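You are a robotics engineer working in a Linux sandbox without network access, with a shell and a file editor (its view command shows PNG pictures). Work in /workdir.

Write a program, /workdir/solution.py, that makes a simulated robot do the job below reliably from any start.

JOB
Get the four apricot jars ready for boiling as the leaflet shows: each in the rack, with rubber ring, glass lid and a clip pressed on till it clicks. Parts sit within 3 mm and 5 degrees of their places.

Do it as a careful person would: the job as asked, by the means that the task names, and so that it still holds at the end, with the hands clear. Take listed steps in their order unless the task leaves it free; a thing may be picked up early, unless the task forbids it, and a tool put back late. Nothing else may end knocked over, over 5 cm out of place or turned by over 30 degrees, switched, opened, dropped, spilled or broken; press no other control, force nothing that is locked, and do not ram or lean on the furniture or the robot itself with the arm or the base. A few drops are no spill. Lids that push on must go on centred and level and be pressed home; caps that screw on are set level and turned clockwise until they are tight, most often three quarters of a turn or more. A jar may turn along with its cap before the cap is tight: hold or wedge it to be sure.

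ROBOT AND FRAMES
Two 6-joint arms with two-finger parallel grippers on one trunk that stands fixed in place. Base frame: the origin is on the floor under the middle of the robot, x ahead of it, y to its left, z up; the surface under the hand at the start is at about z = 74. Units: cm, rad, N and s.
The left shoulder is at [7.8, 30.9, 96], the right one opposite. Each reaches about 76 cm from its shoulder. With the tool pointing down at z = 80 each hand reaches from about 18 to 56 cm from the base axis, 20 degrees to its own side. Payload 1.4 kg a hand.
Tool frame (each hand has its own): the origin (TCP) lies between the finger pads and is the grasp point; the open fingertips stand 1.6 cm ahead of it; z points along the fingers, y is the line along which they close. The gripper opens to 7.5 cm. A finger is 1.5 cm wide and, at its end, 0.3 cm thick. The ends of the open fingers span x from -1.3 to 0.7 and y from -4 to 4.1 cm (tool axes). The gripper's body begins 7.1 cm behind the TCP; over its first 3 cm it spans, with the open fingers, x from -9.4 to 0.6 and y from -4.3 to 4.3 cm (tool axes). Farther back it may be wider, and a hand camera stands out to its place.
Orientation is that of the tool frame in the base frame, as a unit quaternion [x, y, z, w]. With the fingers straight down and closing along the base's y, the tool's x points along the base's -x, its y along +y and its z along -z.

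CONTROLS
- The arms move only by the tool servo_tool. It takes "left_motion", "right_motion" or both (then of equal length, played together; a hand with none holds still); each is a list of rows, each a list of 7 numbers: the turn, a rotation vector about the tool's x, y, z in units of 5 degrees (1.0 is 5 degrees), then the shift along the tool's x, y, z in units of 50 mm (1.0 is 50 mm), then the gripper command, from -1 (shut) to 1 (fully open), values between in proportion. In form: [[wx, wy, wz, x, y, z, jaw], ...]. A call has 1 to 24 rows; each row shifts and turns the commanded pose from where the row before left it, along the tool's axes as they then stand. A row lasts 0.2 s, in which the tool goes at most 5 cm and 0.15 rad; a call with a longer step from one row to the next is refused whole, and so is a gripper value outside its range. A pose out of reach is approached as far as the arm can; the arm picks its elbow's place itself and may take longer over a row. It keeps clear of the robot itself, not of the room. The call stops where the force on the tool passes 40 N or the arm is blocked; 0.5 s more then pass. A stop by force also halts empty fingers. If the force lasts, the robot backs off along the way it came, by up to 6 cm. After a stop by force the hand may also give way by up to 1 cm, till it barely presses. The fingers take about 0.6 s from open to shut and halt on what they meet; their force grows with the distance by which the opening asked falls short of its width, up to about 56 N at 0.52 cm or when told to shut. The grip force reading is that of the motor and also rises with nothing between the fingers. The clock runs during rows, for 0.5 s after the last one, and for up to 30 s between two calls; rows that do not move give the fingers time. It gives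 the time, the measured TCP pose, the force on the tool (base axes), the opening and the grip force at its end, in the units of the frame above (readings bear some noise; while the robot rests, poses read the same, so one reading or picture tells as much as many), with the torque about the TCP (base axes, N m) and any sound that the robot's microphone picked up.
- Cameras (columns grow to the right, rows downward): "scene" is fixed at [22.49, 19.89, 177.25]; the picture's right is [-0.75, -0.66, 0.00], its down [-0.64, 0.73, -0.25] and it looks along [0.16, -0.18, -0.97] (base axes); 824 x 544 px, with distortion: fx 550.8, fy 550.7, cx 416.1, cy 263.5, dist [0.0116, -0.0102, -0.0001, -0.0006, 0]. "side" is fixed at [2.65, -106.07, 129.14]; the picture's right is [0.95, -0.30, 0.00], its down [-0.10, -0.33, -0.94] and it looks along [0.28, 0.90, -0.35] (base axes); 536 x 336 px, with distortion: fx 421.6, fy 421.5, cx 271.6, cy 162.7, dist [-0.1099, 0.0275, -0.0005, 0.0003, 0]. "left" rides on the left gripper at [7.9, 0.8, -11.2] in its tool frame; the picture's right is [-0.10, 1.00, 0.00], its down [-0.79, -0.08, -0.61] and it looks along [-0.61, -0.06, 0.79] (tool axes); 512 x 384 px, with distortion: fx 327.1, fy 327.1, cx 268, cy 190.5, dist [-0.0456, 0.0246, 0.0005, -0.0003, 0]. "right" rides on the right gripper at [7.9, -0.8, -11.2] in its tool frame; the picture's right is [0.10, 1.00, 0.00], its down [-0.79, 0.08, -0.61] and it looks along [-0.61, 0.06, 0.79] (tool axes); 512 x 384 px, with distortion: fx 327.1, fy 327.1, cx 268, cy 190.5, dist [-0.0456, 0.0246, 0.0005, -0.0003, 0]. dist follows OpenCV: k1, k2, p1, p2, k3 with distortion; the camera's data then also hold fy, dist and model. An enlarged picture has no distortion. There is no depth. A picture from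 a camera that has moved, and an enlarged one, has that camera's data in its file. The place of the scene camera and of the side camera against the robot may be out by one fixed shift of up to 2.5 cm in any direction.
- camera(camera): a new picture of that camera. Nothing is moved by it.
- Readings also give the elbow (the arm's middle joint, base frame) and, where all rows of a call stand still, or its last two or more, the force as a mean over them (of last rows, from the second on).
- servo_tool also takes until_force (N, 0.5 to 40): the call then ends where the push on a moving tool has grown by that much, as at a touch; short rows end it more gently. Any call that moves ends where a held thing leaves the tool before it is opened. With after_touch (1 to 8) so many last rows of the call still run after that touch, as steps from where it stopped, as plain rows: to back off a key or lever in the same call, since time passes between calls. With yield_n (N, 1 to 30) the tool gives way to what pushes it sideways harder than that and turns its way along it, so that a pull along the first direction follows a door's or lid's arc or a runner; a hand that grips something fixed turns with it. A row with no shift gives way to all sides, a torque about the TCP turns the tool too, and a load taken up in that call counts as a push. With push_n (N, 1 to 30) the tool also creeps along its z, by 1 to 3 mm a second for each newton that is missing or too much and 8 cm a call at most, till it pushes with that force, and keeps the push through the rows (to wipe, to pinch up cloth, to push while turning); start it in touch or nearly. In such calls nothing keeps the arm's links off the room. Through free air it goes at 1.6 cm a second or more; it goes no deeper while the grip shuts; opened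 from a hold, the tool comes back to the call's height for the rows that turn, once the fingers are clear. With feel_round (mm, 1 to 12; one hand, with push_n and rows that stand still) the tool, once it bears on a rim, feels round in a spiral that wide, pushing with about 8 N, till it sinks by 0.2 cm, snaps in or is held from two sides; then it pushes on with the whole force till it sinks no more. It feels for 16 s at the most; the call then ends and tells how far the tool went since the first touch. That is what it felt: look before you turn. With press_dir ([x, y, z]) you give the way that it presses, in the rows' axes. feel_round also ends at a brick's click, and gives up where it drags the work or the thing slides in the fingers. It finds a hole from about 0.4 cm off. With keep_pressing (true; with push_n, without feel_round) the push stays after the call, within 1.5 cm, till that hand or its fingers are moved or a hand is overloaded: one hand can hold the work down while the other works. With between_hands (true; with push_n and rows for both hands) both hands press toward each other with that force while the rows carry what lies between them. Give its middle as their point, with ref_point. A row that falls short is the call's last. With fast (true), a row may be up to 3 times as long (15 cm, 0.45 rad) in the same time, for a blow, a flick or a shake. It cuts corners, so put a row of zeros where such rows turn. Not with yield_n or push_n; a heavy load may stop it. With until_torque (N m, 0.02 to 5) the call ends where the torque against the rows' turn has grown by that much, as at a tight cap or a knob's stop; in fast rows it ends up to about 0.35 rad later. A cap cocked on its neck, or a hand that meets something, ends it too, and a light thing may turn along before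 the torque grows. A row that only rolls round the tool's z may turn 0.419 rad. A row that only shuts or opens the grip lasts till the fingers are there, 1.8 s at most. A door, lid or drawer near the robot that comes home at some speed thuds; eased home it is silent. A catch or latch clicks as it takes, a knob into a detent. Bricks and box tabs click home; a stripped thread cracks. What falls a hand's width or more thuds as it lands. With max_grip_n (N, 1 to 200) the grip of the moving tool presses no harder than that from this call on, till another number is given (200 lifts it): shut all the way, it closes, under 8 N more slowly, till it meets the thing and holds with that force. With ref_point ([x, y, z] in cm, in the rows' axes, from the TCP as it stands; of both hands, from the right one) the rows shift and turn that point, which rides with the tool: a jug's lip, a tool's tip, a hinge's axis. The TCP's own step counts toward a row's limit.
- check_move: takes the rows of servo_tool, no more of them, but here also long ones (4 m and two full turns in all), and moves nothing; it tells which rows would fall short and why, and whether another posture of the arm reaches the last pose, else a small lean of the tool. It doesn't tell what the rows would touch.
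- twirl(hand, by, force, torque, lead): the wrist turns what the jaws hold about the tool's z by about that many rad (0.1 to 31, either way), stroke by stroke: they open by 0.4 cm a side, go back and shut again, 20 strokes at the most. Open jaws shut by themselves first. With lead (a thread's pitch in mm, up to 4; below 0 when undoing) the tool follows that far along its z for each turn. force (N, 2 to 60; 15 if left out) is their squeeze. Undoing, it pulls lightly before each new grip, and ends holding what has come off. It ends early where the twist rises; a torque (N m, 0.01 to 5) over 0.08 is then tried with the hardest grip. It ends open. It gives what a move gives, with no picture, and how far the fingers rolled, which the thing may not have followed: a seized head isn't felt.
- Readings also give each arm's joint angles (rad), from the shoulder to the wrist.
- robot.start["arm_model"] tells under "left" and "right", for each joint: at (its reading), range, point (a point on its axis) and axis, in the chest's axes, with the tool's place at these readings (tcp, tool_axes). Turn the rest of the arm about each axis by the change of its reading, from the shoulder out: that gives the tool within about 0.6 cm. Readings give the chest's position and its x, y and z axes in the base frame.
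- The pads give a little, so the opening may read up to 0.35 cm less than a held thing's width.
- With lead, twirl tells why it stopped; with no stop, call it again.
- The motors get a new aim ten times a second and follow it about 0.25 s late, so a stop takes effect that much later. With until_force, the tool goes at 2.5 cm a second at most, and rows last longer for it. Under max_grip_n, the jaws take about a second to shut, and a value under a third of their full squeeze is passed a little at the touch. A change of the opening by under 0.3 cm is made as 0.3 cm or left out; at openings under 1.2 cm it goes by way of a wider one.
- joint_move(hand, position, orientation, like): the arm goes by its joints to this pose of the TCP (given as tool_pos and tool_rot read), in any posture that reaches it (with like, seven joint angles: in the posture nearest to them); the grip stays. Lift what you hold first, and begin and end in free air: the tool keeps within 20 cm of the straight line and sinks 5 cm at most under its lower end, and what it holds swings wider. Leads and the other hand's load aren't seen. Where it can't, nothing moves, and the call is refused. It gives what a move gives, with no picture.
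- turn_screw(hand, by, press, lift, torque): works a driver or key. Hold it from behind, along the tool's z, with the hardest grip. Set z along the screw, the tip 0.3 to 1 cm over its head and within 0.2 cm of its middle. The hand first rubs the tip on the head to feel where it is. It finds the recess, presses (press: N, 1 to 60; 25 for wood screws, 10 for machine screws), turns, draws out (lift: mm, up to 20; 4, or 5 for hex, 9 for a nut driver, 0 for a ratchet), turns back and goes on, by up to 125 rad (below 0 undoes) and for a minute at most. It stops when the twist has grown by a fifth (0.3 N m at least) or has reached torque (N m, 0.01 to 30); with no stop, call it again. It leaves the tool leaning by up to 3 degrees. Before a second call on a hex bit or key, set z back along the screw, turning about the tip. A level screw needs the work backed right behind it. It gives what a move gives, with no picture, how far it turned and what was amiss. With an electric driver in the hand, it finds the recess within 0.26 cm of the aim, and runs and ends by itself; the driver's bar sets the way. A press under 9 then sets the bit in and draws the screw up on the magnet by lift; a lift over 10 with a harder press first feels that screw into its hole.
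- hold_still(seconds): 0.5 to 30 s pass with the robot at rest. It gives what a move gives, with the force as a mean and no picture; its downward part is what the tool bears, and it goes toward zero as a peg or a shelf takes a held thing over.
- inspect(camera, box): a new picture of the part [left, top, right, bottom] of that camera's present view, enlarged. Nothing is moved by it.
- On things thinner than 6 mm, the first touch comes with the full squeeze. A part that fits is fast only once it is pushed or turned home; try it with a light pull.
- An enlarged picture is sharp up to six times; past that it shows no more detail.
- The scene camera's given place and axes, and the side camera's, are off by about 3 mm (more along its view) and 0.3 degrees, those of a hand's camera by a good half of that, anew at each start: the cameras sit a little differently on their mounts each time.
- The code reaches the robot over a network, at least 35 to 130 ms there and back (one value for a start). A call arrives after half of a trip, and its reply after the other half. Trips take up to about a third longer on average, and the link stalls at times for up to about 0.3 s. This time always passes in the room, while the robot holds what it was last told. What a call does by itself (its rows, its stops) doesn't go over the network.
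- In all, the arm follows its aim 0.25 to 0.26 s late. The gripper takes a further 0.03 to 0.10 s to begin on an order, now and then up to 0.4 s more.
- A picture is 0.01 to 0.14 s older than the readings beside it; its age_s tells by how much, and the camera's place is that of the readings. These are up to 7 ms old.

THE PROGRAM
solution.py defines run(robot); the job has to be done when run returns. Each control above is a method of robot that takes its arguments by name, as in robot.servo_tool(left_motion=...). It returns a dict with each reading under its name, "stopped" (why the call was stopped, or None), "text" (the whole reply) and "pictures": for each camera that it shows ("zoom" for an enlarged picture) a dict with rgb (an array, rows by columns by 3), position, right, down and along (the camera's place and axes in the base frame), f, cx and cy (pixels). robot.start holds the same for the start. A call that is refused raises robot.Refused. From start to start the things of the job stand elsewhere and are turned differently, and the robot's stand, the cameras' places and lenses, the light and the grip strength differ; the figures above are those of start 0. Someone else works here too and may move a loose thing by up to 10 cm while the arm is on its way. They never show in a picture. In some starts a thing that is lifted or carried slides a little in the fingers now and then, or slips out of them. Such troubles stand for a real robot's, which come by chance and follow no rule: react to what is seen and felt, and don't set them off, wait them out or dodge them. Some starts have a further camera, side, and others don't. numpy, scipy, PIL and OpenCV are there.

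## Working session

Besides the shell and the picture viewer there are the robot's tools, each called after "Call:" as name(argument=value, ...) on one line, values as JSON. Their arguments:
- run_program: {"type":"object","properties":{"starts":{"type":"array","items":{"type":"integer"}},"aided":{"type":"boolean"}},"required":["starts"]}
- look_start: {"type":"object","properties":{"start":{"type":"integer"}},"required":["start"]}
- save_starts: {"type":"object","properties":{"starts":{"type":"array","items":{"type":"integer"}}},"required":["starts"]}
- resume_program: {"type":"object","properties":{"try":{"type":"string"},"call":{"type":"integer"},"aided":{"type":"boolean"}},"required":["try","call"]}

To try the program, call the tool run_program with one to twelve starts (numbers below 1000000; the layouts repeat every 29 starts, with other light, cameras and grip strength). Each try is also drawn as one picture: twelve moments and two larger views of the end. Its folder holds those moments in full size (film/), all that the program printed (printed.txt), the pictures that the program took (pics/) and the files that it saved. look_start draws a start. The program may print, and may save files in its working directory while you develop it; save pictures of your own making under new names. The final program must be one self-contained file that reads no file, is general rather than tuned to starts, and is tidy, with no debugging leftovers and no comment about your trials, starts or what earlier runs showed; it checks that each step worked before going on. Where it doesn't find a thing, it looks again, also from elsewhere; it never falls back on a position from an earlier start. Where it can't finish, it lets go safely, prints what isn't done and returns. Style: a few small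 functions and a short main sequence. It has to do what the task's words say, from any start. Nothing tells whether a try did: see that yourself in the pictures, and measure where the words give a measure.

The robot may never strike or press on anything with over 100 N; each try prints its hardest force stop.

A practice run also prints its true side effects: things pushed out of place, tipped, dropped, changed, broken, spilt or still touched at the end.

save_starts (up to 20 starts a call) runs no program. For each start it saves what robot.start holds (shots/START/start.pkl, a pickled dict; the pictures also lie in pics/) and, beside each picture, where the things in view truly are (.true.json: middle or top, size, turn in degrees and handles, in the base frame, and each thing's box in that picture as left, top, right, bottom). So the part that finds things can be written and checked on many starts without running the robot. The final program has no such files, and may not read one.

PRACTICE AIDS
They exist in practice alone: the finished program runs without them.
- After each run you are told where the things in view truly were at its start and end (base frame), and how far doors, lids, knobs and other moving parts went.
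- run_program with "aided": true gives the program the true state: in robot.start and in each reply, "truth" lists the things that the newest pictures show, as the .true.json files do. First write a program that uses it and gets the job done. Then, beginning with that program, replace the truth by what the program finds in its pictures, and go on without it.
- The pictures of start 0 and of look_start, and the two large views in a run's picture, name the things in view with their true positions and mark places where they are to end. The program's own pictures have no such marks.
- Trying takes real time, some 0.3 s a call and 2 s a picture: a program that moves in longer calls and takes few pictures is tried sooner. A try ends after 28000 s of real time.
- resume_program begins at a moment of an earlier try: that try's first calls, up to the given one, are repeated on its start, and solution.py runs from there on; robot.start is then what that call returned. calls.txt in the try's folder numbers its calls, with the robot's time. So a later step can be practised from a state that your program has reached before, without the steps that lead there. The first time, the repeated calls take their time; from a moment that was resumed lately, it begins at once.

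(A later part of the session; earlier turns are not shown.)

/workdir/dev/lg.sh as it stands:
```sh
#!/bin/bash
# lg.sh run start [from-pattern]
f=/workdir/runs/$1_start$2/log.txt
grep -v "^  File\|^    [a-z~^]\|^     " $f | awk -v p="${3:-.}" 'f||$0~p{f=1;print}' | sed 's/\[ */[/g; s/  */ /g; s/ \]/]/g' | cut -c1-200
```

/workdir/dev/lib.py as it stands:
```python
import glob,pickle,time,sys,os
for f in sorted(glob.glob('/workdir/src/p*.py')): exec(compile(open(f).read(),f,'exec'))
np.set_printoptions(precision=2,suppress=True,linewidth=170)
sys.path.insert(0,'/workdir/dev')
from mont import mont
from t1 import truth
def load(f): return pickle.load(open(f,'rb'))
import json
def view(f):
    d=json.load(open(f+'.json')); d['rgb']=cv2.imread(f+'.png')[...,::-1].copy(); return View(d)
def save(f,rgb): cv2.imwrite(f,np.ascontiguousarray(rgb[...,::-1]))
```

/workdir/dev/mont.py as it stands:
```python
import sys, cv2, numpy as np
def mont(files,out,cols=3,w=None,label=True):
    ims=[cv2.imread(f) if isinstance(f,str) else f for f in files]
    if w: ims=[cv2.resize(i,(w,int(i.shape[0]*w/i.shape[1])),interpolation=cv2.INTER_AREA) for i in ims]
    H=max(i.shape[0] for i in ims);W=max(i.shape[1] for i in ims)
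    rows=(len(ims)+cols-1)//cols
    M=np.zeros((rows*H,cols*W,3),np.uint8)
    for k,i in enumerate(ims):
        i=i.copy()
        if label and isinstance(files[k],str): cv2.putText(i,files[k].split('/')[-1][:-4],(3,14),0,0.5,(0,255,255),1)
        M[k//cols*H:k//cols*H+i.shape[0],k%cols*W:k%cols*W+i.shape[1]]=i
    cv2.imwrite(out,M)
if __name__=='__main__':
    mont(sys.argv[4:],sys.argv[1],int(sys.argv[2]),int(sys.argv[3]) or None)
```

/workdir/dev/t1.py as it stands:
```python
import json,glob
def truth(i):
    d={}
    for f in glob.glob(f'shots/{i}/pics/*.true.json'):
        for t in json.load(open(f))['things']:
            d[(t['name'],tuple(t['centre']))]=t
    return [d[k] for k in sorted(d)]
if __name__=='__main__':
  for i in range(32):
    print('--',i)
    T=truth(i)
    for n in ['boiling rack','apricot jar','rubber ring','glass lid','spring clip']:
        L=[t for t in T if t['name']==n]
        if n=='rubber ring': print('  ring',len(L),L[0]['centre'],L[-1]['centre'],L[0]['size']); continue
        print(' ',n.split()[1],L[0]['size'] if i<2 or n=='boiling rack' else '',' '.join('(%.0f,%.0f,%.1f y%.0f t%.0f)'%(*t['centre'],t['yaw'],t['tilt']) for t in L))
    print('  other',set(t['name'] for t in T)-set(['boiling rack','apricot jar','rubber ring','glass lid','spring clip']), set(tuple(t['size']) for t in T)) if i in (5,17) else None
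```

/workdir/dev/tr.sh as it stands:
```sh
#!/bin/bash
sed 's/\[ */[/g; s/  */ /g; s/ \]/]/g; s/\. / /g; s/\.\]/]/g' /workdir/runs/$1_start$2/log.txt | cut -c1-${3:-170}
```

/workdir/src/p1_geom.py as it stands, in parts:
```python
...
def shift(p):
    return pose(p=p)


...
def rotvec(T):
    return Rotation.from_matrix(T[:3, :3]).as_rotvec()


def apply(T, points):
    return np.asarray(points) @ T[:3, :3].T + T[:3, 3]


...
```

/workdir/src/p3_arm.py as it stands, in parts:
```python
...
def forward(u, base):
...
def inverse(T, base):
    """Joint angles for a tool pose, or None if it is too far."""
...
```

```bash
cd /workdir && p(){ dev/tr.sh 043 $1 190 | awk -v a=$2 -v b=$3 '$1>=a && $1<=b' | cut -c1-170; echo; }; p 9 618 631; p 9 714 726;  p 9 783 794; p 9 1155 1167; p 15 583 594; grep -n "" runs/043_start9/calls.txt | sed -n '628,631p' | cut -c1-400
```

```text
 618 f stroke n1 want [0 9 0 -6 3 33] short [-1 0 1 3 1 5] p [60.78 5.38 86.45] cmd [8 21 5 -16 16 17] F [-1.9, 0.9, 0.8]
 619 f trim n1 want [0 0 0 7 5 4] short [-1 3 -3 7 -5 -1] p [60.68 5.29 86.47] cmd [9 2 2 21 11 15] F [-0.5, 0.6, -0.7]
 620 f stroke n5 want [0 56 0 -27 -4 -1] short [-1 5 -11 20 7 2] p [61.05 5.38 83.63] cmd [8 26 -8 4 -12 -12] F [-3.3, 1.5, 0.1]
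 621 f trim n1 want [0 0 0 15 13 -1] short [-1 5 21 -20 2 3] p [60.85 5.33 84.34] cmd [9 5 16 -1 14 -11] F [-6.3, 2.4, 0.4]
 622 f trim n1 want [0 0 0 5 4 2] short [-0 -2 2 -9 -5 -2] p [60.53 5.34 84.13] cmd [9 -3 11 -4 9 13] F [2.2, -2.2, 0.6]
 622 lowered miss [0.19 -0.02 -0.64] [0.2 -2.5 0.1] F [2.2, -2.2, 0.6]
 623 f stroke n1 want [0 9 0 -8 -0 -0] short [-0 2 -7 -3 -4 -1] p [60.34 5.39 83.49] cmd [9 27 4 -6 7 13] F [-3.5, 1.4, 2.2]
 624 bear 5 [-0.02 -0.14 -0.05] [4.4, -1.2, 6.3]
 625 bear 8 [-0.07 -0.28 -0.22] [2.8, -1.2, 9.4]
 626 bear 11 [-0.08 -0.14 -0.34] [1.1, -0.8, 11.4]
 627 bear 14 [-0.11 -0.17 -0.5] [1.9, -1.6, 16.2]
 628 bear 17 [-0.23 -0.18 -0.67] [0.2, -1.6, 16.0]
 629 STOP stopped in row 3 (left hand): the arm was blocked; the commanded pose is now the measured one
 629 bear 20 [-0.01 -0.15 -0.03] [-3.0, 0.9, 3.1]
 630 bear 0 [-0.08 -0.09 0.23] [-3.2, 1.5, 0.2]
 631 f stroke n4 want [0 -83 0 37 0 0] short [-2 -13 16 -9 -9 -3] p [60.32 5.29 87.92] cmd [7 -49 22 -11 1 10] F [4.9, -3.1, 0.2]

 714 f stroke n5 want [0 57 0 -25 1 -8] short [2 -4 -4 19 2 2] p [60.9 5.13 83.39] cmd [-5 38 -6 -6 14 -11] F [-2.0, 1.3, 1.4]
 715 f trim n1 want [0 0 0 15 -7 7] short [-0 1 3 10 -2 4] p [60.97 5.19 83.55] cmd [-8 -2 -2 27 -21 16] F [-3.0, 2.0, 1.0]
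 716 f trim n1 want [0 0 0 14 -2 4] short [1 2 3 -7 3 1] p [60.65 5.39 83.58] cmd [-6 -2 0 17 -17 16] F [-4.1, 2.9, -0.8]
 716 lowered miss [0.06 -0.01 -0.03] [-3 1.5 -0.1] F [-4.1, 2.9, -0.8]
 717 f stroke n1 want [0 10 0 -8 -0 -0] short [2 2 4 6 4 -0] p [60.83 5.21 83.38] cmd [-5 41 3 -6 -14 15] F [-0.8, 1.7, 1.3]
 718 bear 5 [0.07 -0.04 -0.07] [-2.1, 1.4, 6.0]
 719 bear 8 [-0.03 -0.09 -0.21] [0.4, 1.4, 7.9]
 720 bear 11 [-0.07 -0.12 -0.36] [1.7, -1.6, 11.4]
 721 bear 14 [-0.21 -0.01 -0.61] [-1.7, 2.4, 14.2]
 722 bear 17 [-0.29 -0.06 -0.77] [0.6, 1.0, 15.8]
 723 STOP stopped in row 3 (left hand): the arm was blocked; the commanded pose is now the measured one
 723 bear 20 [0 0.15 -0.16] [-1.9, 0.7, 3.3]
 724 bear 0 [0.06 0.06 0.59] [-2.2, 1.2, -0.3]
 725 f stroke n4 want [0 -83 0 38 0 1] short [2 -6 -2 -15 3 -3] p [60.51 5.39 87.84] cmd [-5 -39 -0 4 -15 12] F [5.5, -3.2, -0.2]
 726 f stroke n1 want [0 18 0 -21 -4 9] short [2 -29 -6 -12 -5 1] p [60.07 5.53 84.96] cmd [-6 10 -5 -20 -23 14] F [-2.6, 2.4, 0.3]

 783 f stroke n4 want [0 48 0 -29 3 3] short [1 7 -18 21 -6 -4] p [60.66 5.43 83.46] cmd [8 46 -1 -15 -5 11] F [-5.0, 0.7, 5.3]
 784 f trim n1 want [0 0 0 6 -9 -5] short [-0 3 2 -1 -5 -3] p [60.7 5.49 83.66] cmd [7 -5 7 17 -38 -17] F [-2.0, 0.5, 3.2]
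 785 f trim n1 want [0 0 0 4 -4 -3] short [-0 1 -0 2 -3 -3] p [60.68 5.53 83.67] cmd [7 -7 6 20 -40 -19] F [-3.0, -0.5, 2.7]
 785 lowered miss [-0.02 0.04 -0.21] [1.2 1.2 0.3] F [-3.0, -0.5, 2.7]
 786 f stroke n1 want [0 10 0 -8 -0 -0] short [1 5 -2 0 1 1] p [60.66 5.48 83.39] cmd [8 50 3 -22 -38 -17] F [-7.9, 2.2, 6.5]
 787 bear 5 [-0.24 -0.32 -0.07] [-3.5, 1.3, 5.1]
 788 bear 8 [-0.29 -0.36 -0.22] [-0.8, -0.6, 7.9]
 789 bear 11 [-0.36 -0.38 -0.39] [-2.6, 0.4, 10.5]
 790 bear 14 [-0.4 -0.33 -0.55] [-0.9, -1.0, 14.4]
 791 SOUND heard: snap
 791 STOP stopped in row 3 (left hand): the arm was blocked; the commanded pose is now the measured one
 791 bear 17 [-0.25 -0.21 -0.03] [-2.4, 0.4, 3.9]
 792 bear 0 [-0.16 -0.03 0.1] [-3.2, 1.6, 0.3]
 794 f stroke n4 want [0 -104 0 50 0 1] short [-3 3 7 -11 16 7] p [60.59 5.86 89.34] cmd [4 -48 11 8 -22 -12] F [3.3, -0.9, 0.4]
 794 DONE clip true off [0 0.3 6.1] tilt 2 yaw -89.0
 794 PLAN clip 2 right [58.3 -19 75.6] tilt 90 yaw -247 lean 15 r3.3 t 1249 cpu 118

1155 f stroke n1 want [0 6 0 -7 -0 2] short [-0 2 1 -4 -1 1] p [50.34 14.94 83.7] cmd [7 32 -5 -14 13 16] F [-2.5, -0.7, 1.5]
1155 lowered miss [0.04 -0.01 -0.1] [2.7 -0.3 -0.1] F [-2.5, -0.7, 1.5]
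1156 f stroke n1 want [0 12 0 -6 0 -0] short [-1 9 -0 -4 -2 -2] p [50.35 14.94 83.59] cmd [6 39 -6 -17 12 13] F [-2.6, 1.7, 2.5]
1157 bear 5 [-0.02 -0.01 0.03] [1.3, -1.0, 3.7]
1158 bear 8 [-0.09 -0.02 -0.12] [-0.1, -0.8, 6.3]
1159 bear 11 [-0.13 -0 -0.2] [0.1, -0.6, 7.0]
1160 bear 14 [-0.17 -0 -0.31] [1.3, -1.0, 10.6]
1161 bear 17 [-0.23 -0.01 -0.43] [0.4, -0.4, 13.1]
1162 bear 20 [-0.28 0.06 -0.53] [0.6, -1.5, 15.7]
1163 bear 23 [-0.36 0.08 -0.64] [-1.1, -0.5, 19.0]
1164 SOUND heard: snap
1164 bear 26 [-0.31 0.16 -0.78] [-2.0, -0.6, 22.9]
1165 bear 16 [0.07 0.22 0] [-0.9, 0.2, 0.2]
1167 f stroke n4 want [0 -128 0 55 -0 0] short [-2 5 7 -3 -1 -2] p [50.55 15.19 89.5] cmd [5 -26 1 15 13 13] F [3.1, -1.4, -0.6]

 583 f stroke n6 want [0 71 0 -25 -1 1] short [-1 5 -7 -4 0 -4] p [55.83 2.51 83.51] cmd [8 15 9 -20 -14 13] F [-3.8, 2.1, 0.4]
 584 f trim n1 want [0 0 0 -10 4 -5] short [-0 0 3 0 -7 3] p [55.97 2.27 83.75] cmd [9 -2 14 -18 13 -3] F [0.7, -1.3, 1.1]
 585 f trim n1 want [0 0 0 4 -10 2] short [-0 -2 4 -0 -8 1] p [55.93 2.33 83.72] cmd [9 -4 17 9 -23 15] F [3.2, -1.0, 0.4]
 585 lowered miss [0.03 0.05 -0.24] [2.9 0.8 0] F [3.2, -1.0, 0.4]
 586 f stroke n1 want [0 10 0 -2 0 0] short [0 10 -5 2 1 -0] p [55.97 2.32 83.61] cmd [9 24 11 -16 -19 15] F [-1.8, 0.4, 0.8]
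 587 bear 5 [-0.11 -0.11 -0.2] [3.6, -0.5, 5.7]
 588 bear 8 [-0.13 -0.11 -0.35] [4.6, -1.3, 8.8]
 589 bear 11 [-0.28 -0.13 -0.53] [-0.6, 0.3, 9.7]
 590 bear 14 [-0.29 -0.09 -0.71] [4.2, -0.9, 14.1]
 591 bear 17 [-0.36 -0.08 -0.87] [3.5, -1.4, 17.4]
 592 bear 20 [-0.51 -0.05 -1.18] [3.1, -0.5, 19.4]
 593 SOUND heard: snap
 593 STOP stopped in row 3 (left hand): the arm was blocked; the commanded pose is now the measured one
 593 bear 23 [-0.23 -0.22 -0.27] [-2.5, 2.4, 2.1]
 594 bear 0 [-0.26 -0.14 -0.22] [-3.2, 1.4, 1.0]

628:628 1012.5 s servo_tool
629:629 1014.3 s servo_tool
630:630 1016.2 s servo_tool
631:631 1017.9 s servo_tool
```

```bash
cd /workdir && cat > tmp/blk.py <<'E'
from lib import *
import glob
base=np.array([7.8,30.9,96.])
for s,n,f,res in [(9,624,17,'ok'),(9,624,20,'STOP'),(9,787,17,'STOP snap'),(15,587,20,'ok'),(15,587,23,'STOP snap'),(19,791,20,'ok'),(19,791,23,'STOP'),(19,706,26,'ok'),(15,714,29,'ok'),(9,863,29,'ok'),(9,1057,20,'ok'),(13,699,29,'ok'),(13,818,29,'ok'),(15,812,29,'ok'),(15,1156,29,'ok'),(19,990,20,'ok')]:
    fs=[x for x in sorted(glob.glob('/workdir/runs/043_start%d/dump/*load_clip.pkl'%s)) if int(x.split('/')[-1][:4])<n][-1]
    d=pickle.load(open(fs,'rb')); T=shift(-Z*3.5)@d['tool']; point=(inv(d['tool'])@d['found'])[:3,3]
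    u=inverse(T,base)
    h=np.array([apply(forward(u+1e-4*k,base),point)[2] for k in np.eye(7,6)]); give=(h[6]-h[:6])/1e-2/STIFFNESS
    C=forward(u+f*give,base)
    print(s,n,f,res.ljust(10),T[:3,3].round(0),'u',u.round(2),'du',(f*give).round(3),'gap %.1f'%norm((C-T)[:3,3]),'rot %.2f'%norm(rotvec(C@inv(T))))
E
dev/py tmp/blk.py
```

```text
9 624 17 ok         [61.  5. 83.] u [-0.5   1.03  0.94  0.62 -0.29 -0.46] du [0.   0.12 0.07 0.12 0.04 0.  ] gap 11.8 rot 0.32
9 624 20 STOP       [61.  5. 83.] u [-0.5   1.03  0.94  0.62 -0.29 -0.46] du [0.   0.14 0.09 0.15 0.04 0.  ] gap 13.8 rot 0.38
9 787 17 STOP snap  [60.  6. 82.] u [-0.5   0.95  1.18  0.39 -0.31 -0.44] du [0.   0.12 0.07 0.14 0.04 0.  ] gap 12.6 rot 0.34
15 587 20 ok         [56.  2. 84.] u [-0.39  0.95  1.12  0.63  0.73  1.02] du [ 0.    0.13  0.08  0.12 -0.12 -0.  ] gap 12.6 rot 0.35
15 587 23 STOP snap  [56.  2. 84.] u [-0.39  0.95  1.12  0.63  0.73  1.02] du [ 0.    0.15  0.09  0.13 -0.14 -0.  ] gap 14.4 rot 0.40
19 791 20 ok         [62. 32. 84.] u [0.03 0.8  1.34 0.42 0.05 0.03] du [ 0.    0.13  0.08  0.15 -0.01  0.  ] gap 12.9 rot 0.36
19 791 23 STOP       [62. 32. 84.] u [0.03 0.8  1.34 0.42 0.05 0.03] du [ 0.    0.15  0.1   0.17 -0.01  0.  ] gap 14.7 rot 0.42
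19 706 26 ok         [62. 22. 84.] u [-0.16  0.95  1.02  0.72 -0.03 -0.16] du [ 0.    0.17  0.1   0.14 -0.    0.  ] gap 14.9 rot 0.41
15 714 29 ok         [56. 12. 82.] u [-0.26  0.9   1.2   0.91  0.13 -1.85] du [ 0.    0.18  0.1   0.09 -0.13  0.01] gap 14.5 rot 0.40
9 863 29 ok         [60. 15. 82.] u [-0.3   0.97  1.02  0.73 -0.14 -0.34] du [0.   0.19 0.11 0.14 0.02 0.  ] gap 16.1 rot 0.44
9 1057 20 ok         [51.  5. 83.] u [-0.63  0.66  1.66  0.24 -0.42 -0.54] du [ 0.    0.12  0.08  0.15  0.06 -0.  ] gap 12.1 rot 0.36
13 699 29 ok         [55. 11. 83.] u [-0.42  0.84  1.23  0.67 -0.15 -0.42] du [0.   0.18 0.11 0.13 0.02 0.  ] gap 14.9 rot 0.42
13 818 29 ok         [46.  0. 84.] u [-0.69  0.81  1.25  0.81 -0.21 -0.67] du [0.   0.17 0.1  0.07 0.02 0.  ] gap 12.5 rot 0.35
15 812 29 ok         [46.  2. 84.] u [-0.6   0.73  1.41  0.72  0.36  0.89] du [ 0.    0.17  0.1   0.1  -0.06 -0.  ] gap 12.8 rot 0.37
15 1156 29 ok         [46. 12. 83.] u [-0.34  0.57  1.71  0.64  0.54  1.13] du [ 0.    0.14  0.09  0.08 -0.12  0.  ] gap 11.1 rot 0.34
19 990 20 ok         [52. 22. 83.] u [-0.21  0.52  1.83  0.25 -0.09 -0.15] du [0.   0.11 0.08 0.13 0.01 0.  ] gap 10.4 rot 0.32
```

```bash
cd /workdir && p(){ dev/tr.sh 043 $1 190 | awk -v a=$2 -v b=$3 '$1>=a && $1<=b' | sed 's/ cmd \[[^]]*\]//' | cut -c1-170; echo; }; p 4 945 970; dev/lg.sh 043 23 | grep -v " f \|bear" | awk '$1>=420 && $1<=490 || $1>=796 && $1<=870' | cut -c1-150
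```

```text
 945 bear 14 [-0 -0.1 -0.07] [-0.2, -0.1, 0.7]
 947 f stroke n4 want [0 -169 0 65 -0 -0] short [-1 1 7 -3 4 4] p [41.01 14.63 89.31] F [1.9, -0.4, -0.8]
 947 PLAN clip 1 right [50.8 -19.4 75] tilt 109 yaw -57 lean 16 r8.6 to [37.9 -11.2 75.6] yaw -260 lean 3 t 1527 cpu 127
 949 f travel n42 want [1796 -128 -273 252 -218 -1242] short [-6 -17 19 -2 -2 -4] p [14.92 62.5 100.04] F [-0.8, -3.2, -2.2]
 951 TEXT the right forearm leant on something, up to 50 N
 951 STOP stopped in row 15 (right hand): the arm was blocked; the commanded pose is now the measured one
 951 f travel n22 want [1256 903 -533 79 -219 1115] short [387 656 -656 120 -246 345] p [38.27 -37.02 89.7] F [3.4, 0.1, 0.3]
 951 TRAVEL the right hand was held up on its way goal [50.66 -19.07 81.93] [0.07 0.93 1.17 1.09 -0.29 1.08] at [38.27 -37.02 89.7] [-0.32 0.28 1.82 0.97 -0.05 0.73]
 951 TROUBLE/PRINT the right hand was held up on its way
 953 f stroke n5 want [0 -225 0 25 0 1] short [4 22 -3 -30 4 2] p [37.35 -37.06 96.68] F [1.5, 0.2, 0.4]
 955 f travel n12 want [-851 12 -140 -7 -24 -765] short [-1 -4 -3 -1 -2 4] p [21.16 -59.93 99.73] F [-1.0, 2.2, -1.6]
 957 rack [46.68 18.59 74.9] -10.2 [1.37 -0.64 0]
 958 SURVEY [('jar', 0, 0), ('ring', 0, 0), ('lid', 0, 0), ('clip', 1, 0)]
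 958 PLAN clip 1 right [50.8 -19.4 75.1] tilt 109 yaw -57 lean 16 r8.8 to [37.9 -11.2 75.6] yaw -260 lean 3 t 1550 cpu 128
 960 TEXT the right forearm leant on something, up to 35 N
 960 STOP stopped in row 15 (right hand): the arm was blocked; the commanded pose is now the measured one
 960 f travel n22 want [1245 886 -524 79 -217 1128] short [385 657 -658 120 -245 357] p [38.19 -36.93 89.73] F [3.3, -0.1, 1.2]
 960 TRAVEL the right hand was held up on its way goal [50.62 -19.05 81.92] [0.07 0.93 1.17 1.09 -0.29 1.07] at [38.19 -36.93 89.73] [-0.32 0.27 1.83 0.97 -0.05 0.72]
 960 TROUBLE/PRINT the right hand was held up on its way
 961 TEXT the right forearm leant on something, up to 4 N
 962 f stroke n5 want [0 -225 0 24 0 1] short [6 3 1 -14 6 0] p [37.75 -37.14 96.34] F [2.3, -0.1, 0.4]
 964 f travel n13 want [-853 -4 -137 7 -23 -758] short [-1 -9 1 -2 -4 2] p [21.15 -60.03 99.71] F [-1.1, 3.5, -1.3]
 966 rack [46.68 18.59 74.9] -10.2 [1.37 -0.64 0]
 967 SURVEY [('jar', 0, 0), ('ring', 0, 0), ('lid', 0, 0), ('clip', 1, 0)]
 967 PLAN clip 1 right [50.8 -19.4 75] tilt 109 yaw -57 lean 16 r9.1 to [37.9 -11.2 75.6] yaw -260 lean 3 t 1565 cpu 130
 969 TEXT the right forearm leant on something, up to 23 N
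 969 STOP stopped in row 15 (right hand): the arm was blocked; the commanded pose is now the measured one
 969 f travel n22 want [1243 884 -521 73 -220 1127] short [357 627 -625 121 -239 333] p [39.39 -36.22 89.55] F [2.9, -0.3, 0.8]
 969 TRAVEL the right hand was held up on its way goal [50.64 -19.09 81.83] [0.07 0.93 1.17 1.09 -0.29 1.07] at [39.39 -36.22 89.55] [-0.29 0.31 1.79 0.97 -0.05 0.74]
 969 TROUBLE/PRINT the right hand was held up on its way

 420 load lid #0 s0.50 (0.50) w5.72 d [0.06 0.01 0.04] r [1. 1. 3.] tilt 6.1 err [0.09 -0. 0.05] T 6
 421 see true_seat ring s0.52 d [0.2 -0.05 0.1] r1 tilt 0.3 err [0.11 0.04 0.15] T 0 
 421 seat d [0.2 -0.05 0.1]
 426 lowered miss [-0. 0.01 0.02] [0.2 -0. -0.1] F [-0.7, 0.9, 0.1]
 429 see install lid s0.44 d [0.05 -0.01 0.02] r4 tilt 0.7 err [0.07 -0.07 0.12] T 0 
 429 DONE lid true off [0.1 0.1 4.2] tilt 0 yaw 
 429 PLAN lid 3 left [23.4 2.1 76.2] tilt 1 yaw -40 lean 16 r8.5 to [34.9 25.4 83.3] yaw -15 lean 14 t 690 cpu 86
 432 see approach lid s0.58 d [-0.14 -0.27 -0.25] r3 tilt 1.2 err [-0.23 -0.17 0.4] T 0 
 437 see pick lid s0.62 d [0.01 -0.05 0.03] r2 tilt 1.8 err [-0.22 -0.22 0.42] T 0 
 442 lowered miss [-0.01 0. 0.06] [-1.1 -2.1 -0.] F [0.0, 0.2, 0.3]
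 443 hold left 5.72 miss [0.03 0.01 0.05]
 446 load lid #0 s0.44 (0.44) w5.72 d [-0.03 -0. 0.06] r [-0. -0. 3.] tilt 6.8 err [-0.2 -0. -0.02] T 5
 447 see true_seat ring s0.35 d [-0.17 0.27 -0.09] r4 tilt 1.3 err [-0.18 0.06 -0.04] T 0 
 447 seat d [-0.17 0.27 -0.09]
 455 lowered miss [0.05 -0.04 -0.08] [0.2 0.2 -0.1] F [1.5, -0.4, 1.6]
 458 see install lid s0.33 d [0.1 0.15 0.11] r62 tilt 11.5 err [-0.08 0.11 0.02] T 0 
 458 ASKEW lid
 458 PLAN lid 3 left [34.9 25.8 83.4] tilt 12 yaw -0 lean 9 r9.7 to [34.9 25.4 83.3] yaw -15 lean 20 t 732 cpu 89
 461 see approach lid s0.42 d [0.01 -0.11 -0.01] r10 tilt 1.4 err [-0.07 -0. 0.01] T 0 
 461 PLAN clip 0 right [39.8 -6.2 75.6] tilt 90 yaw 32 lean 16 r4.9 t 739 cpu 89
 467 see approach clip s0.48 d [-0.03 0.12 -0.22] r3 tilt 90.1 err [0.06 0.08 -0.24] T 90 
 474 see pick clip s0.49 d [-0.08 -0.09 -0.] r1 tilt 90.5 err [-0.02 -0.01 -0.24] T 90 
 478 lowered miss [0.08 0.09 -0.17] [-0.4 -0.7 0.1] F [0.0, -0.3, 0.3]
 479 hold right 0.75 miss [0.1 0.1 -0.18]
 481 load clip #0 s0.50 (0.50) w0.75 d [-0.03 -0.36 -0.21] r [1. 1. 0.] tilt 90.9 err [-0.05 -0.02 -0.29] T 90
 481 handover [32.67 -2.12 93.65] yaw 2 lean 77 take lean 0.34
 484 load clip #0 s0.39 (0.39) w0.75 d [0.03 0.01 0.29] r [-0. -1. -1.] tilt 15.5 err [0.19 0.1 0.04] T 15
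 489 see hand_over clip s0.60 d [-0.29 -0.26 0.05] r1 tilt 16.5 err [0.09 -0.27 0.19] T 15 
 799 SOUND heard: snap
 802 PLAN clip 3 right [21.1 2.8 75.1] tilt 172 yaw 1 lean 18 r8.0 to [36.7 -8.3 75.8] yaw 45 lean 42 t 1313 cpu 115
 808 see approach clip s0.23 d [-0.29 -1.25 0.43] r4 tilt 170.4 
 815 see pick clip s0.22 d [-0.06 0.1 -0.05] r3 tilt 167.4 
 820 lowered miss [0.03 0.14 -0.39] [-0.2 -1.8 -0.1] F [0.6, 0.8, -1.4]
 821 MISSED width 0.0 F [1.4, 1.9, -1.9]
 823 TROUBLE/PRINT the fingers missed a clip
 829 rack [39.92 20.39 74.9] 90.2 [-0.09 1.38 0.]
 830 id clip True s0.24 [21. 2.95 75.86] tilt 172
 830 SURVEY [('jar', 0, 0), ('ring', 0, 0), ('lid', 0, 0), ('clip', 1, 0)]
 830 PLAN clip 3 right [21. 2.9 75.9] tilt 172 yaw 2 lean 18 r8.9 to [36.6 -8.3 75.8] yaw 60 lean 42 t 1364 cpu 118
 834 see approach clip s0.23 d [1.5 1.6 -0.29] r91 tilt 169.4 
 834 TROUBLE/PRINT no clip can be taken
 840 rack [39.92 20.39 74.9] 90.2 [-0.09 1.38 0.]
 841 id clip True s0.24 [21. 2.94 75.83] tilt 172
 841 SURVEY [('jar', 0, 0), ('ring', 0, 0), ('lid', 0, 0), ('clip', 1, 0)]
 841 PLAN clip 3 right [21. 2.9 75.8] tilt 172 yaw 2 lean 18 r8.8 to [36.7 -8.3 75.8] yaw 45 lean 42 t 1388 cpu 121
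 845 see approach clip s0.22 d [1.82 1.42 0.87] r170 tilt 10.5 
 845 TROUBLE/PRINT no clip can be taken
 851 rack [39.92 20.4 74.9] 90.2 [-0.09 1.38 0.]
 852 id clip True s0.24 [21. 2.94 75.81] tilt 172
 852 SURVEY [('jar', 0, 0), ('ring', 0, 0), ('lid', 0, 0), ('clip', 1, 0)]
 852 PLAN clip 3 right [21. 2.9 75.8] tilt 172 yaw 2 lean 18 r8.9 to [36.7 -8.3 75.8] yaw 45 lean 42 t 1413 cpu 124
 856 see approach clip s0.23 d [-0.36 -1. 0.43] r3 tilt 169.4 
 861 see pick clip s0.26 d [0.05 -0.79 0.18] r8 tilt 166.3 
 865 lowered miss [-0.04 -0.05 -0.02] [-2.6 -1.7 0.] F [-1.0, -0.1, -0.6]
 866 MISSED width 0.0 F [-0.7, -0.1, -0.4]
 868 TROUBLE/PRINT the fingers missed a clip
```

View /workdir/runs/043_start23/film.png

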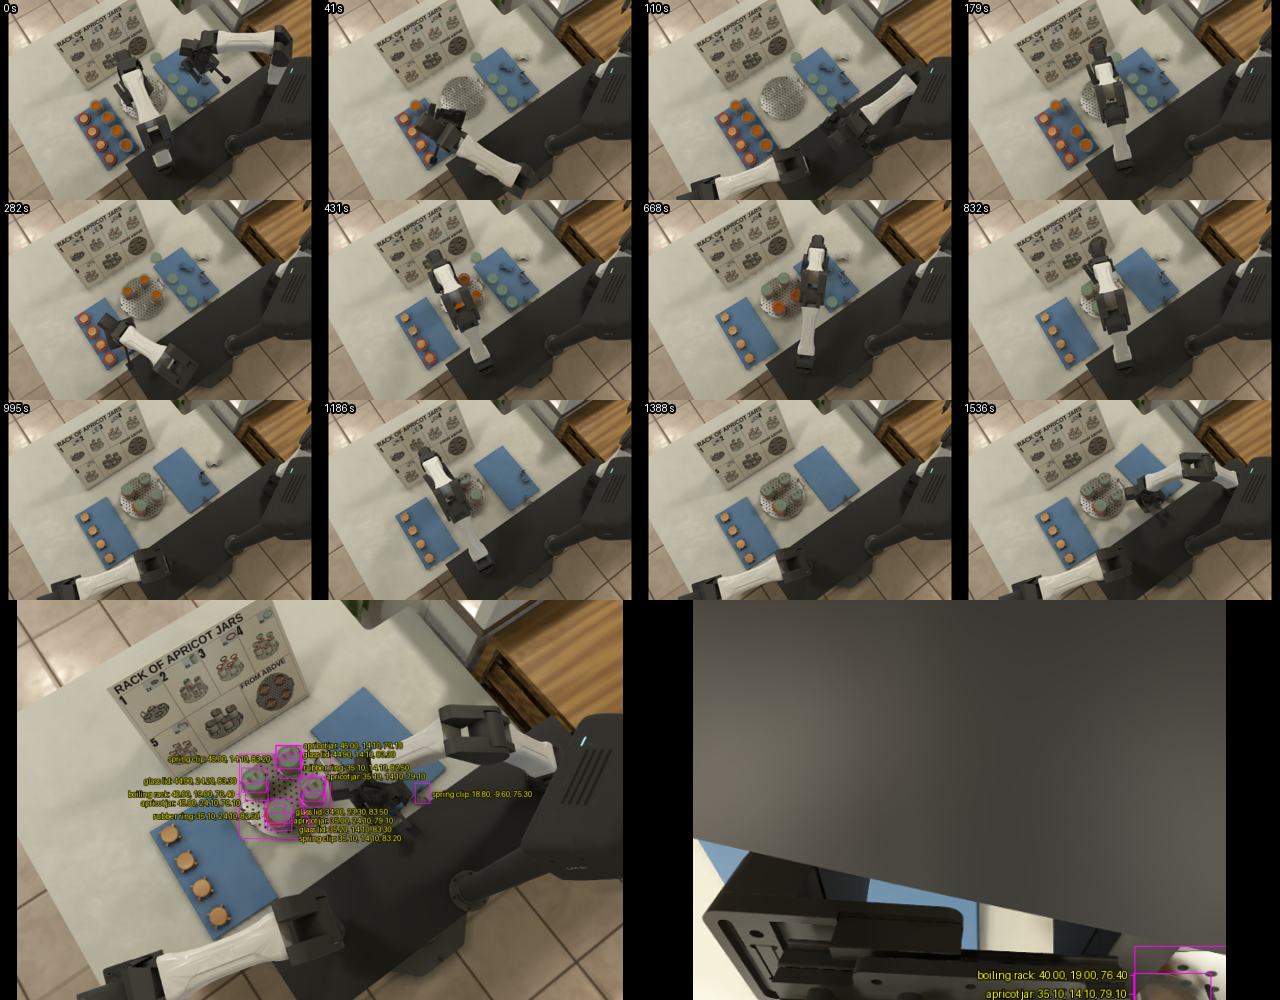

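```bash
cd /workdir && dev/lg.sh 043 23 | grep -n "STOP\|TEXT\|PLAN clip\|SURVEY\| id " | cut -c1-170; cat > tmp/a.py <<'E'
from lib import *
import glob
last=None
for f in sorted(glob.glob('/workdir/runs/043_start23/dump/*.pkl')):
    d=pickle.load(open(f,'rb'))
    L=[(t['name'].split()[-1],t['centre']) for t in d['truth'] if ('lid' in t['name'] and norm(np.array(t['centre'][:2])-[35,24])<2) or ('clip' in t['name'] and t['centre'][0]<24)]
    if L and L!=last: print(f.split('/')[-1],L); last=L
E
dev/py tmp/a.py; ls runs/043_start4/pics | grep -i "scene\|side" | tail -5
```

```text
4: 23 id clip False s0.22 [20.74 -6.6 75.83] tilt 172 err [1.76 -0.62 0.99] 99
5: 24 id clip False s0.18 [61.99 -41.37 75.97] tilt 3
6: 25 id clip False s0.19 [20.67 -4.38 75.83] tilt 173 err [1.68 1.65 1.] 99
7: 26 id clip False s0.16 [59.92 -41.32 75.02] tilt 175
8: 27 id clip False s0.12 [56.44 -40.06 75.17] tilt 119
9: 28 id clip True s0.25 [18.22 -0.18 76.05] tilt 8
10: 28 SURVEY [('jar', 4, 0), ('ring', 4, 0), ('lid', 4, 0), ('clip', 4, 0)]
453: 461 PLAN clip 0 right [39.8 -6.2 75.6] tilt 90 yaw 32 lean 16 r4.9 t 739 cpu 89
545: 558 id clip False s0.13 [42.81 15.1 82.84] tilt 118
546: 562 SURVEY [('jar', 0, 0), ('ring', 0, 0), ('lid', 0, 0), ('clip', 4, 0)]
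547: 562 PLAN clip 0 left [32.1 -0.8 76.8] tilt 1 yaw -45 lean 8 r9.8 to [44.9 15.4 84.] yaw 0 lean 9 t 902 cpu 98
590: 602 PLAN clip 2 right [39.5 -17.3 74.7] tilt 90 yaw 58 lean 16 r4.7 t 968 cpu 99
598: 615 id clip False s0.16 [36.46 -17.43 74.76] tilt 83
599: 617 SURVEY [('jar', 0, 0), ('ring', 0, 0), ('lid', 0, 0), ('clip', 3, 0)]
600: 617 PLAN clip 2 right [33.6 -19.8 74.7] tilt 90 yaw 62 lean 15 r4.9 t 995 cpu 103
662: 681 STOP stopped in row 1 (left hand): the force on the tool passed its limit at 40 N (the readings are from after the stop); the commanded pose is now the measured 
666: 688 id clip False s0.16 [44.61 26.2 82.84] tilt 116
667: 690 id clip True s0.24 [21.11 2.77 75.07] tilt 172
668: 691 SURVEY [('jar', 0, 0), ('ring', 0, 0), ('lid', 0, 0), ('clip', 3, 0)]
669: 691 PLAN clip 2 left [32.3 -1.1 76.8] tilt 1 yaw -62 lean 3 r10.1 to [44.9 25.4 84.] yaw 0 lean 3 t 1125 cpu 110
713: 732 PLAN clip 1 right [31. -11.1 75.5] tilt 90 yaw -19 lean 8 r4.3 t 1194 cpu 112
782: 802 PLAN clip 3 right [21.1 2.8 75.1] tilt 172 yaw 1 lean 18 r8.0 to [36.7 -8.3 75.8] yaw 45 lean 42 t 1313 cpu 115
804: 830 id clip True s0.24 [21. 2.95 75.86] tilt 172
805: 830 SURVEY [('jar', 0, 0), ('ring', 0, 0), ('lid', 0, 0), ('clip', 1, 0)]
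806: 830 PLAN clip 3 right [21. 2.9 75.9] tilt 172 yaw 2 lean 18 r8.9 to [36.6 -8.3 75.8] yaw 60 lean 42 t 1364 cpu 118
813: 841 id clip True s0.24 [21. 2.94 75.83] tilt 172
814: 841 SURVEY [('jar', 0, 0), ('ring', 0, 0), ('lid', 0, 0), ('clip', 1, 0)]
815: 841 PLAN clip 3 right [21. 2.9 75.8] tilt 172 yaw 2 lean 18 r8.8 to [36.7 -8.3 75.8] yaw 45 lean 42 t 1388 cpu 121
822: 852 id clip True s0.24 [21. 2.94 75.81] tilt 172
823: 852 SURVEY [('jar', 0, 0), ('ring', 0, 0), ('lid', 0, 0), ('clip', 1, 0)]
824: 852 PLAN clip 3 right [21. 2.9 75.8] tilt 172 yaw 2 lean 18 r8.9 to [36.7 -8.3 75.8] yaw 45 lean 42 t 1413 cpu 124
842: 875 id clip True s0.24 [21. 2.94 75.86] tilt 172
843: 875 SURVEY [('jar', 0, 0), ('ring', 0, 0), ('lid', 0, 0), ('clip', 1, 0)]
844: 875 PLAN clip 3 right [21. 2.9 75.9] tilt 172 yaw 1 lean 18 r9.9 to [36.7 -8.4 75.8] yaw 30 lean 42 t 1452 cpu 127
867: 903 id clip True s0.24 [21. 2.95 75.86] tilt 172
868: 903 SURVEY [('jar', 0, 0), ('ring', 0, 0), ('lid', 0, 0), ('clip', 1, 0)]
869: 903 PLAN clip 3 right [21. 3. 75.9] tilt 172 yaw 1 lean 18 r9.0 to [36.7 -8.3 75.8] yaw 45 lean 42 t 1500 cpu 130
0072_approach_jar.pkl [('clip', [19.0, -7.4, 75.4])]
0392_load_lid.pkl [('clip', [19.0, -7.3, 75.4])]
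0446_load_lid.pkl [('lid', [34.9, 24.0, 89.1]), ('clip', [19.0, -7.3, 75.4])]
0447_true_seat_ring.pkl [('lid', [34.9, 24.0, 89.2]), ('clip', [19.0, -7.3, 75.4])]
0458_install_lid.pkl [('lid', [35.0, 24.3, 83.3]), ('clip', [19.0, -7.3, 75.4])]
0607_approach_clip.pkl [('lid', [34.9, 23.3, 83.5]), ('clip', [19.0, -7.3, 75.4])]
0695_approach_clip.pkl [('lid', [34.9, 23.3, 83.5]), ('clip', [19.2, -7.7, 75.4])]
508_scene.png
717_scene.json
717_scene.png
769_scene.json
769_scene.png
```

View /workdir/runs/043_start4/film.png

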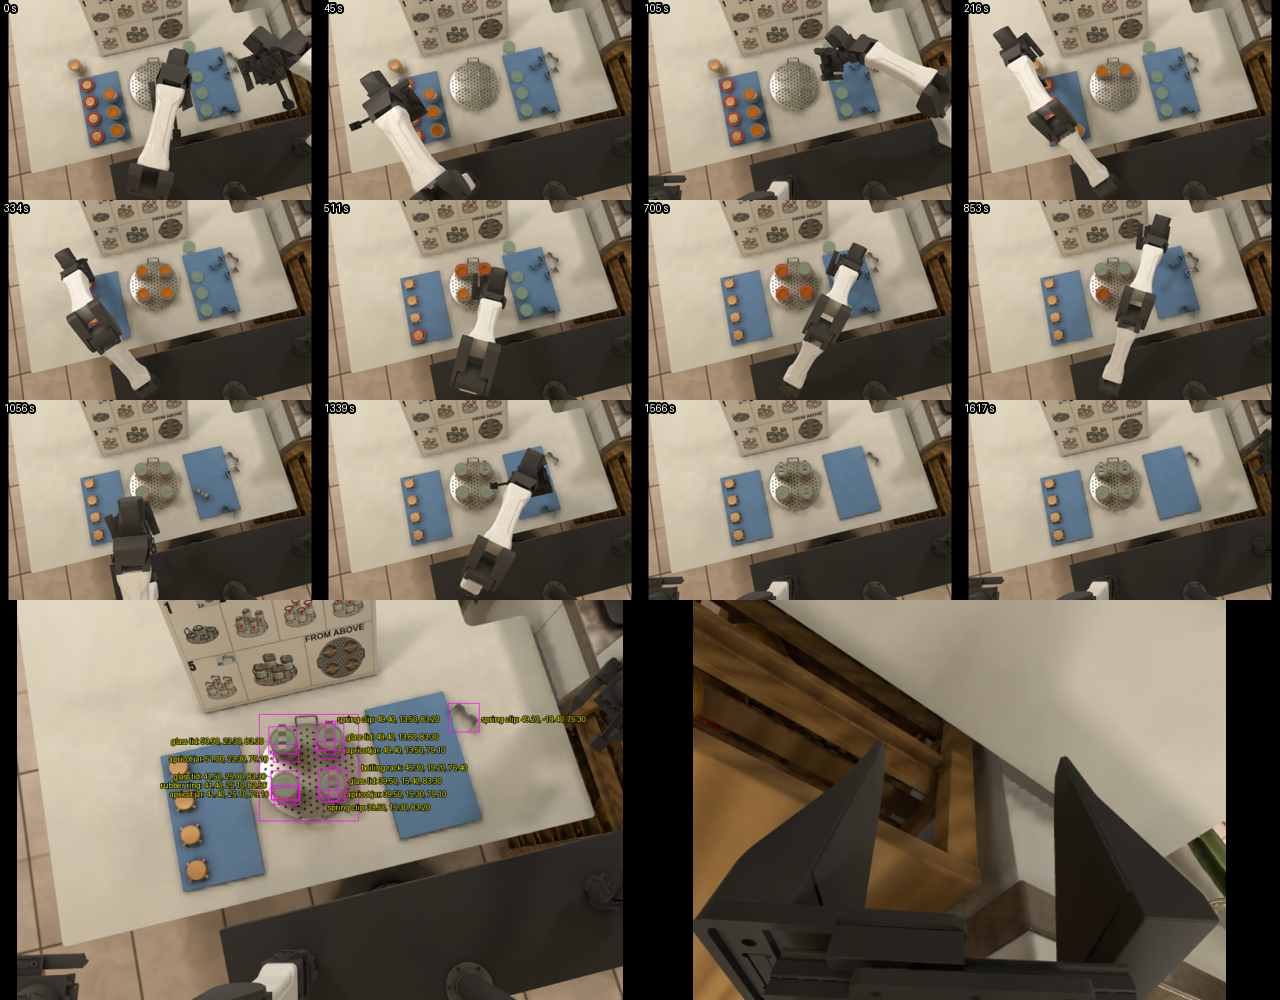

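```bash
cd /workdir && ls runs/043_start4/pics | head -20 | tr '\n' ' '; ls runs/043_start4/film; grep -l "leant" runs/*/log.txt | tr '\n' ' '; grep -h -A2 "leant" runs/0[0-3]*/log.txt | cut -c1-200 | head -30; ls shots | tr '\n' ' '; ls shots/4/pics shots/33/pics
```

```text
000_left.json 000_left.png 000_right.json 000_right.png 000_scene.json 000_scene.png 000_side.json 000_side.png 007_scene.json 007_scene.png 008_zoom.json 008_zoom.png 009_scene.json 009_scene.png 010_zoom.json 010_zoom.png 011_zoom.json 011_zoom.png 012_zoom.json 012_zoom.png 00_0s.png
01_45s.png
02_105s.png
03_216s.png
04_334s.png
05_511s.png
06_700s.png
07_853s.png
08_1056s.png
09_1339s.png
10_1566s.png
11_1617s.png
runs/043_start4/log.txt 0 1 10 11 12 13 14 15 16 17 18 19 2 20 21 22 23 24 25 26 27 28 29 3 30 31 4 5 6 7 8 9 shots/4/pics:
000_left.json
000_left.png
000_left.true.json
000_right.json
000_right.png
000_right.true.json
000_scene.json
000_scene.png
000_scene.true.json
000_side.json
000_side.png
000_side.true.jsonls: cannot access 'shots/33/pics': No such file or directory
```

```bash
cd /workdir && dev/py dev/mont.py tmp/m.jpg 2 800 shots/4/pics/000_side.png shots/4/pics/000_scene.png shots/4/pics/000_right.png shots/4/pics/000_left.png
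```

```text
(no output)
```

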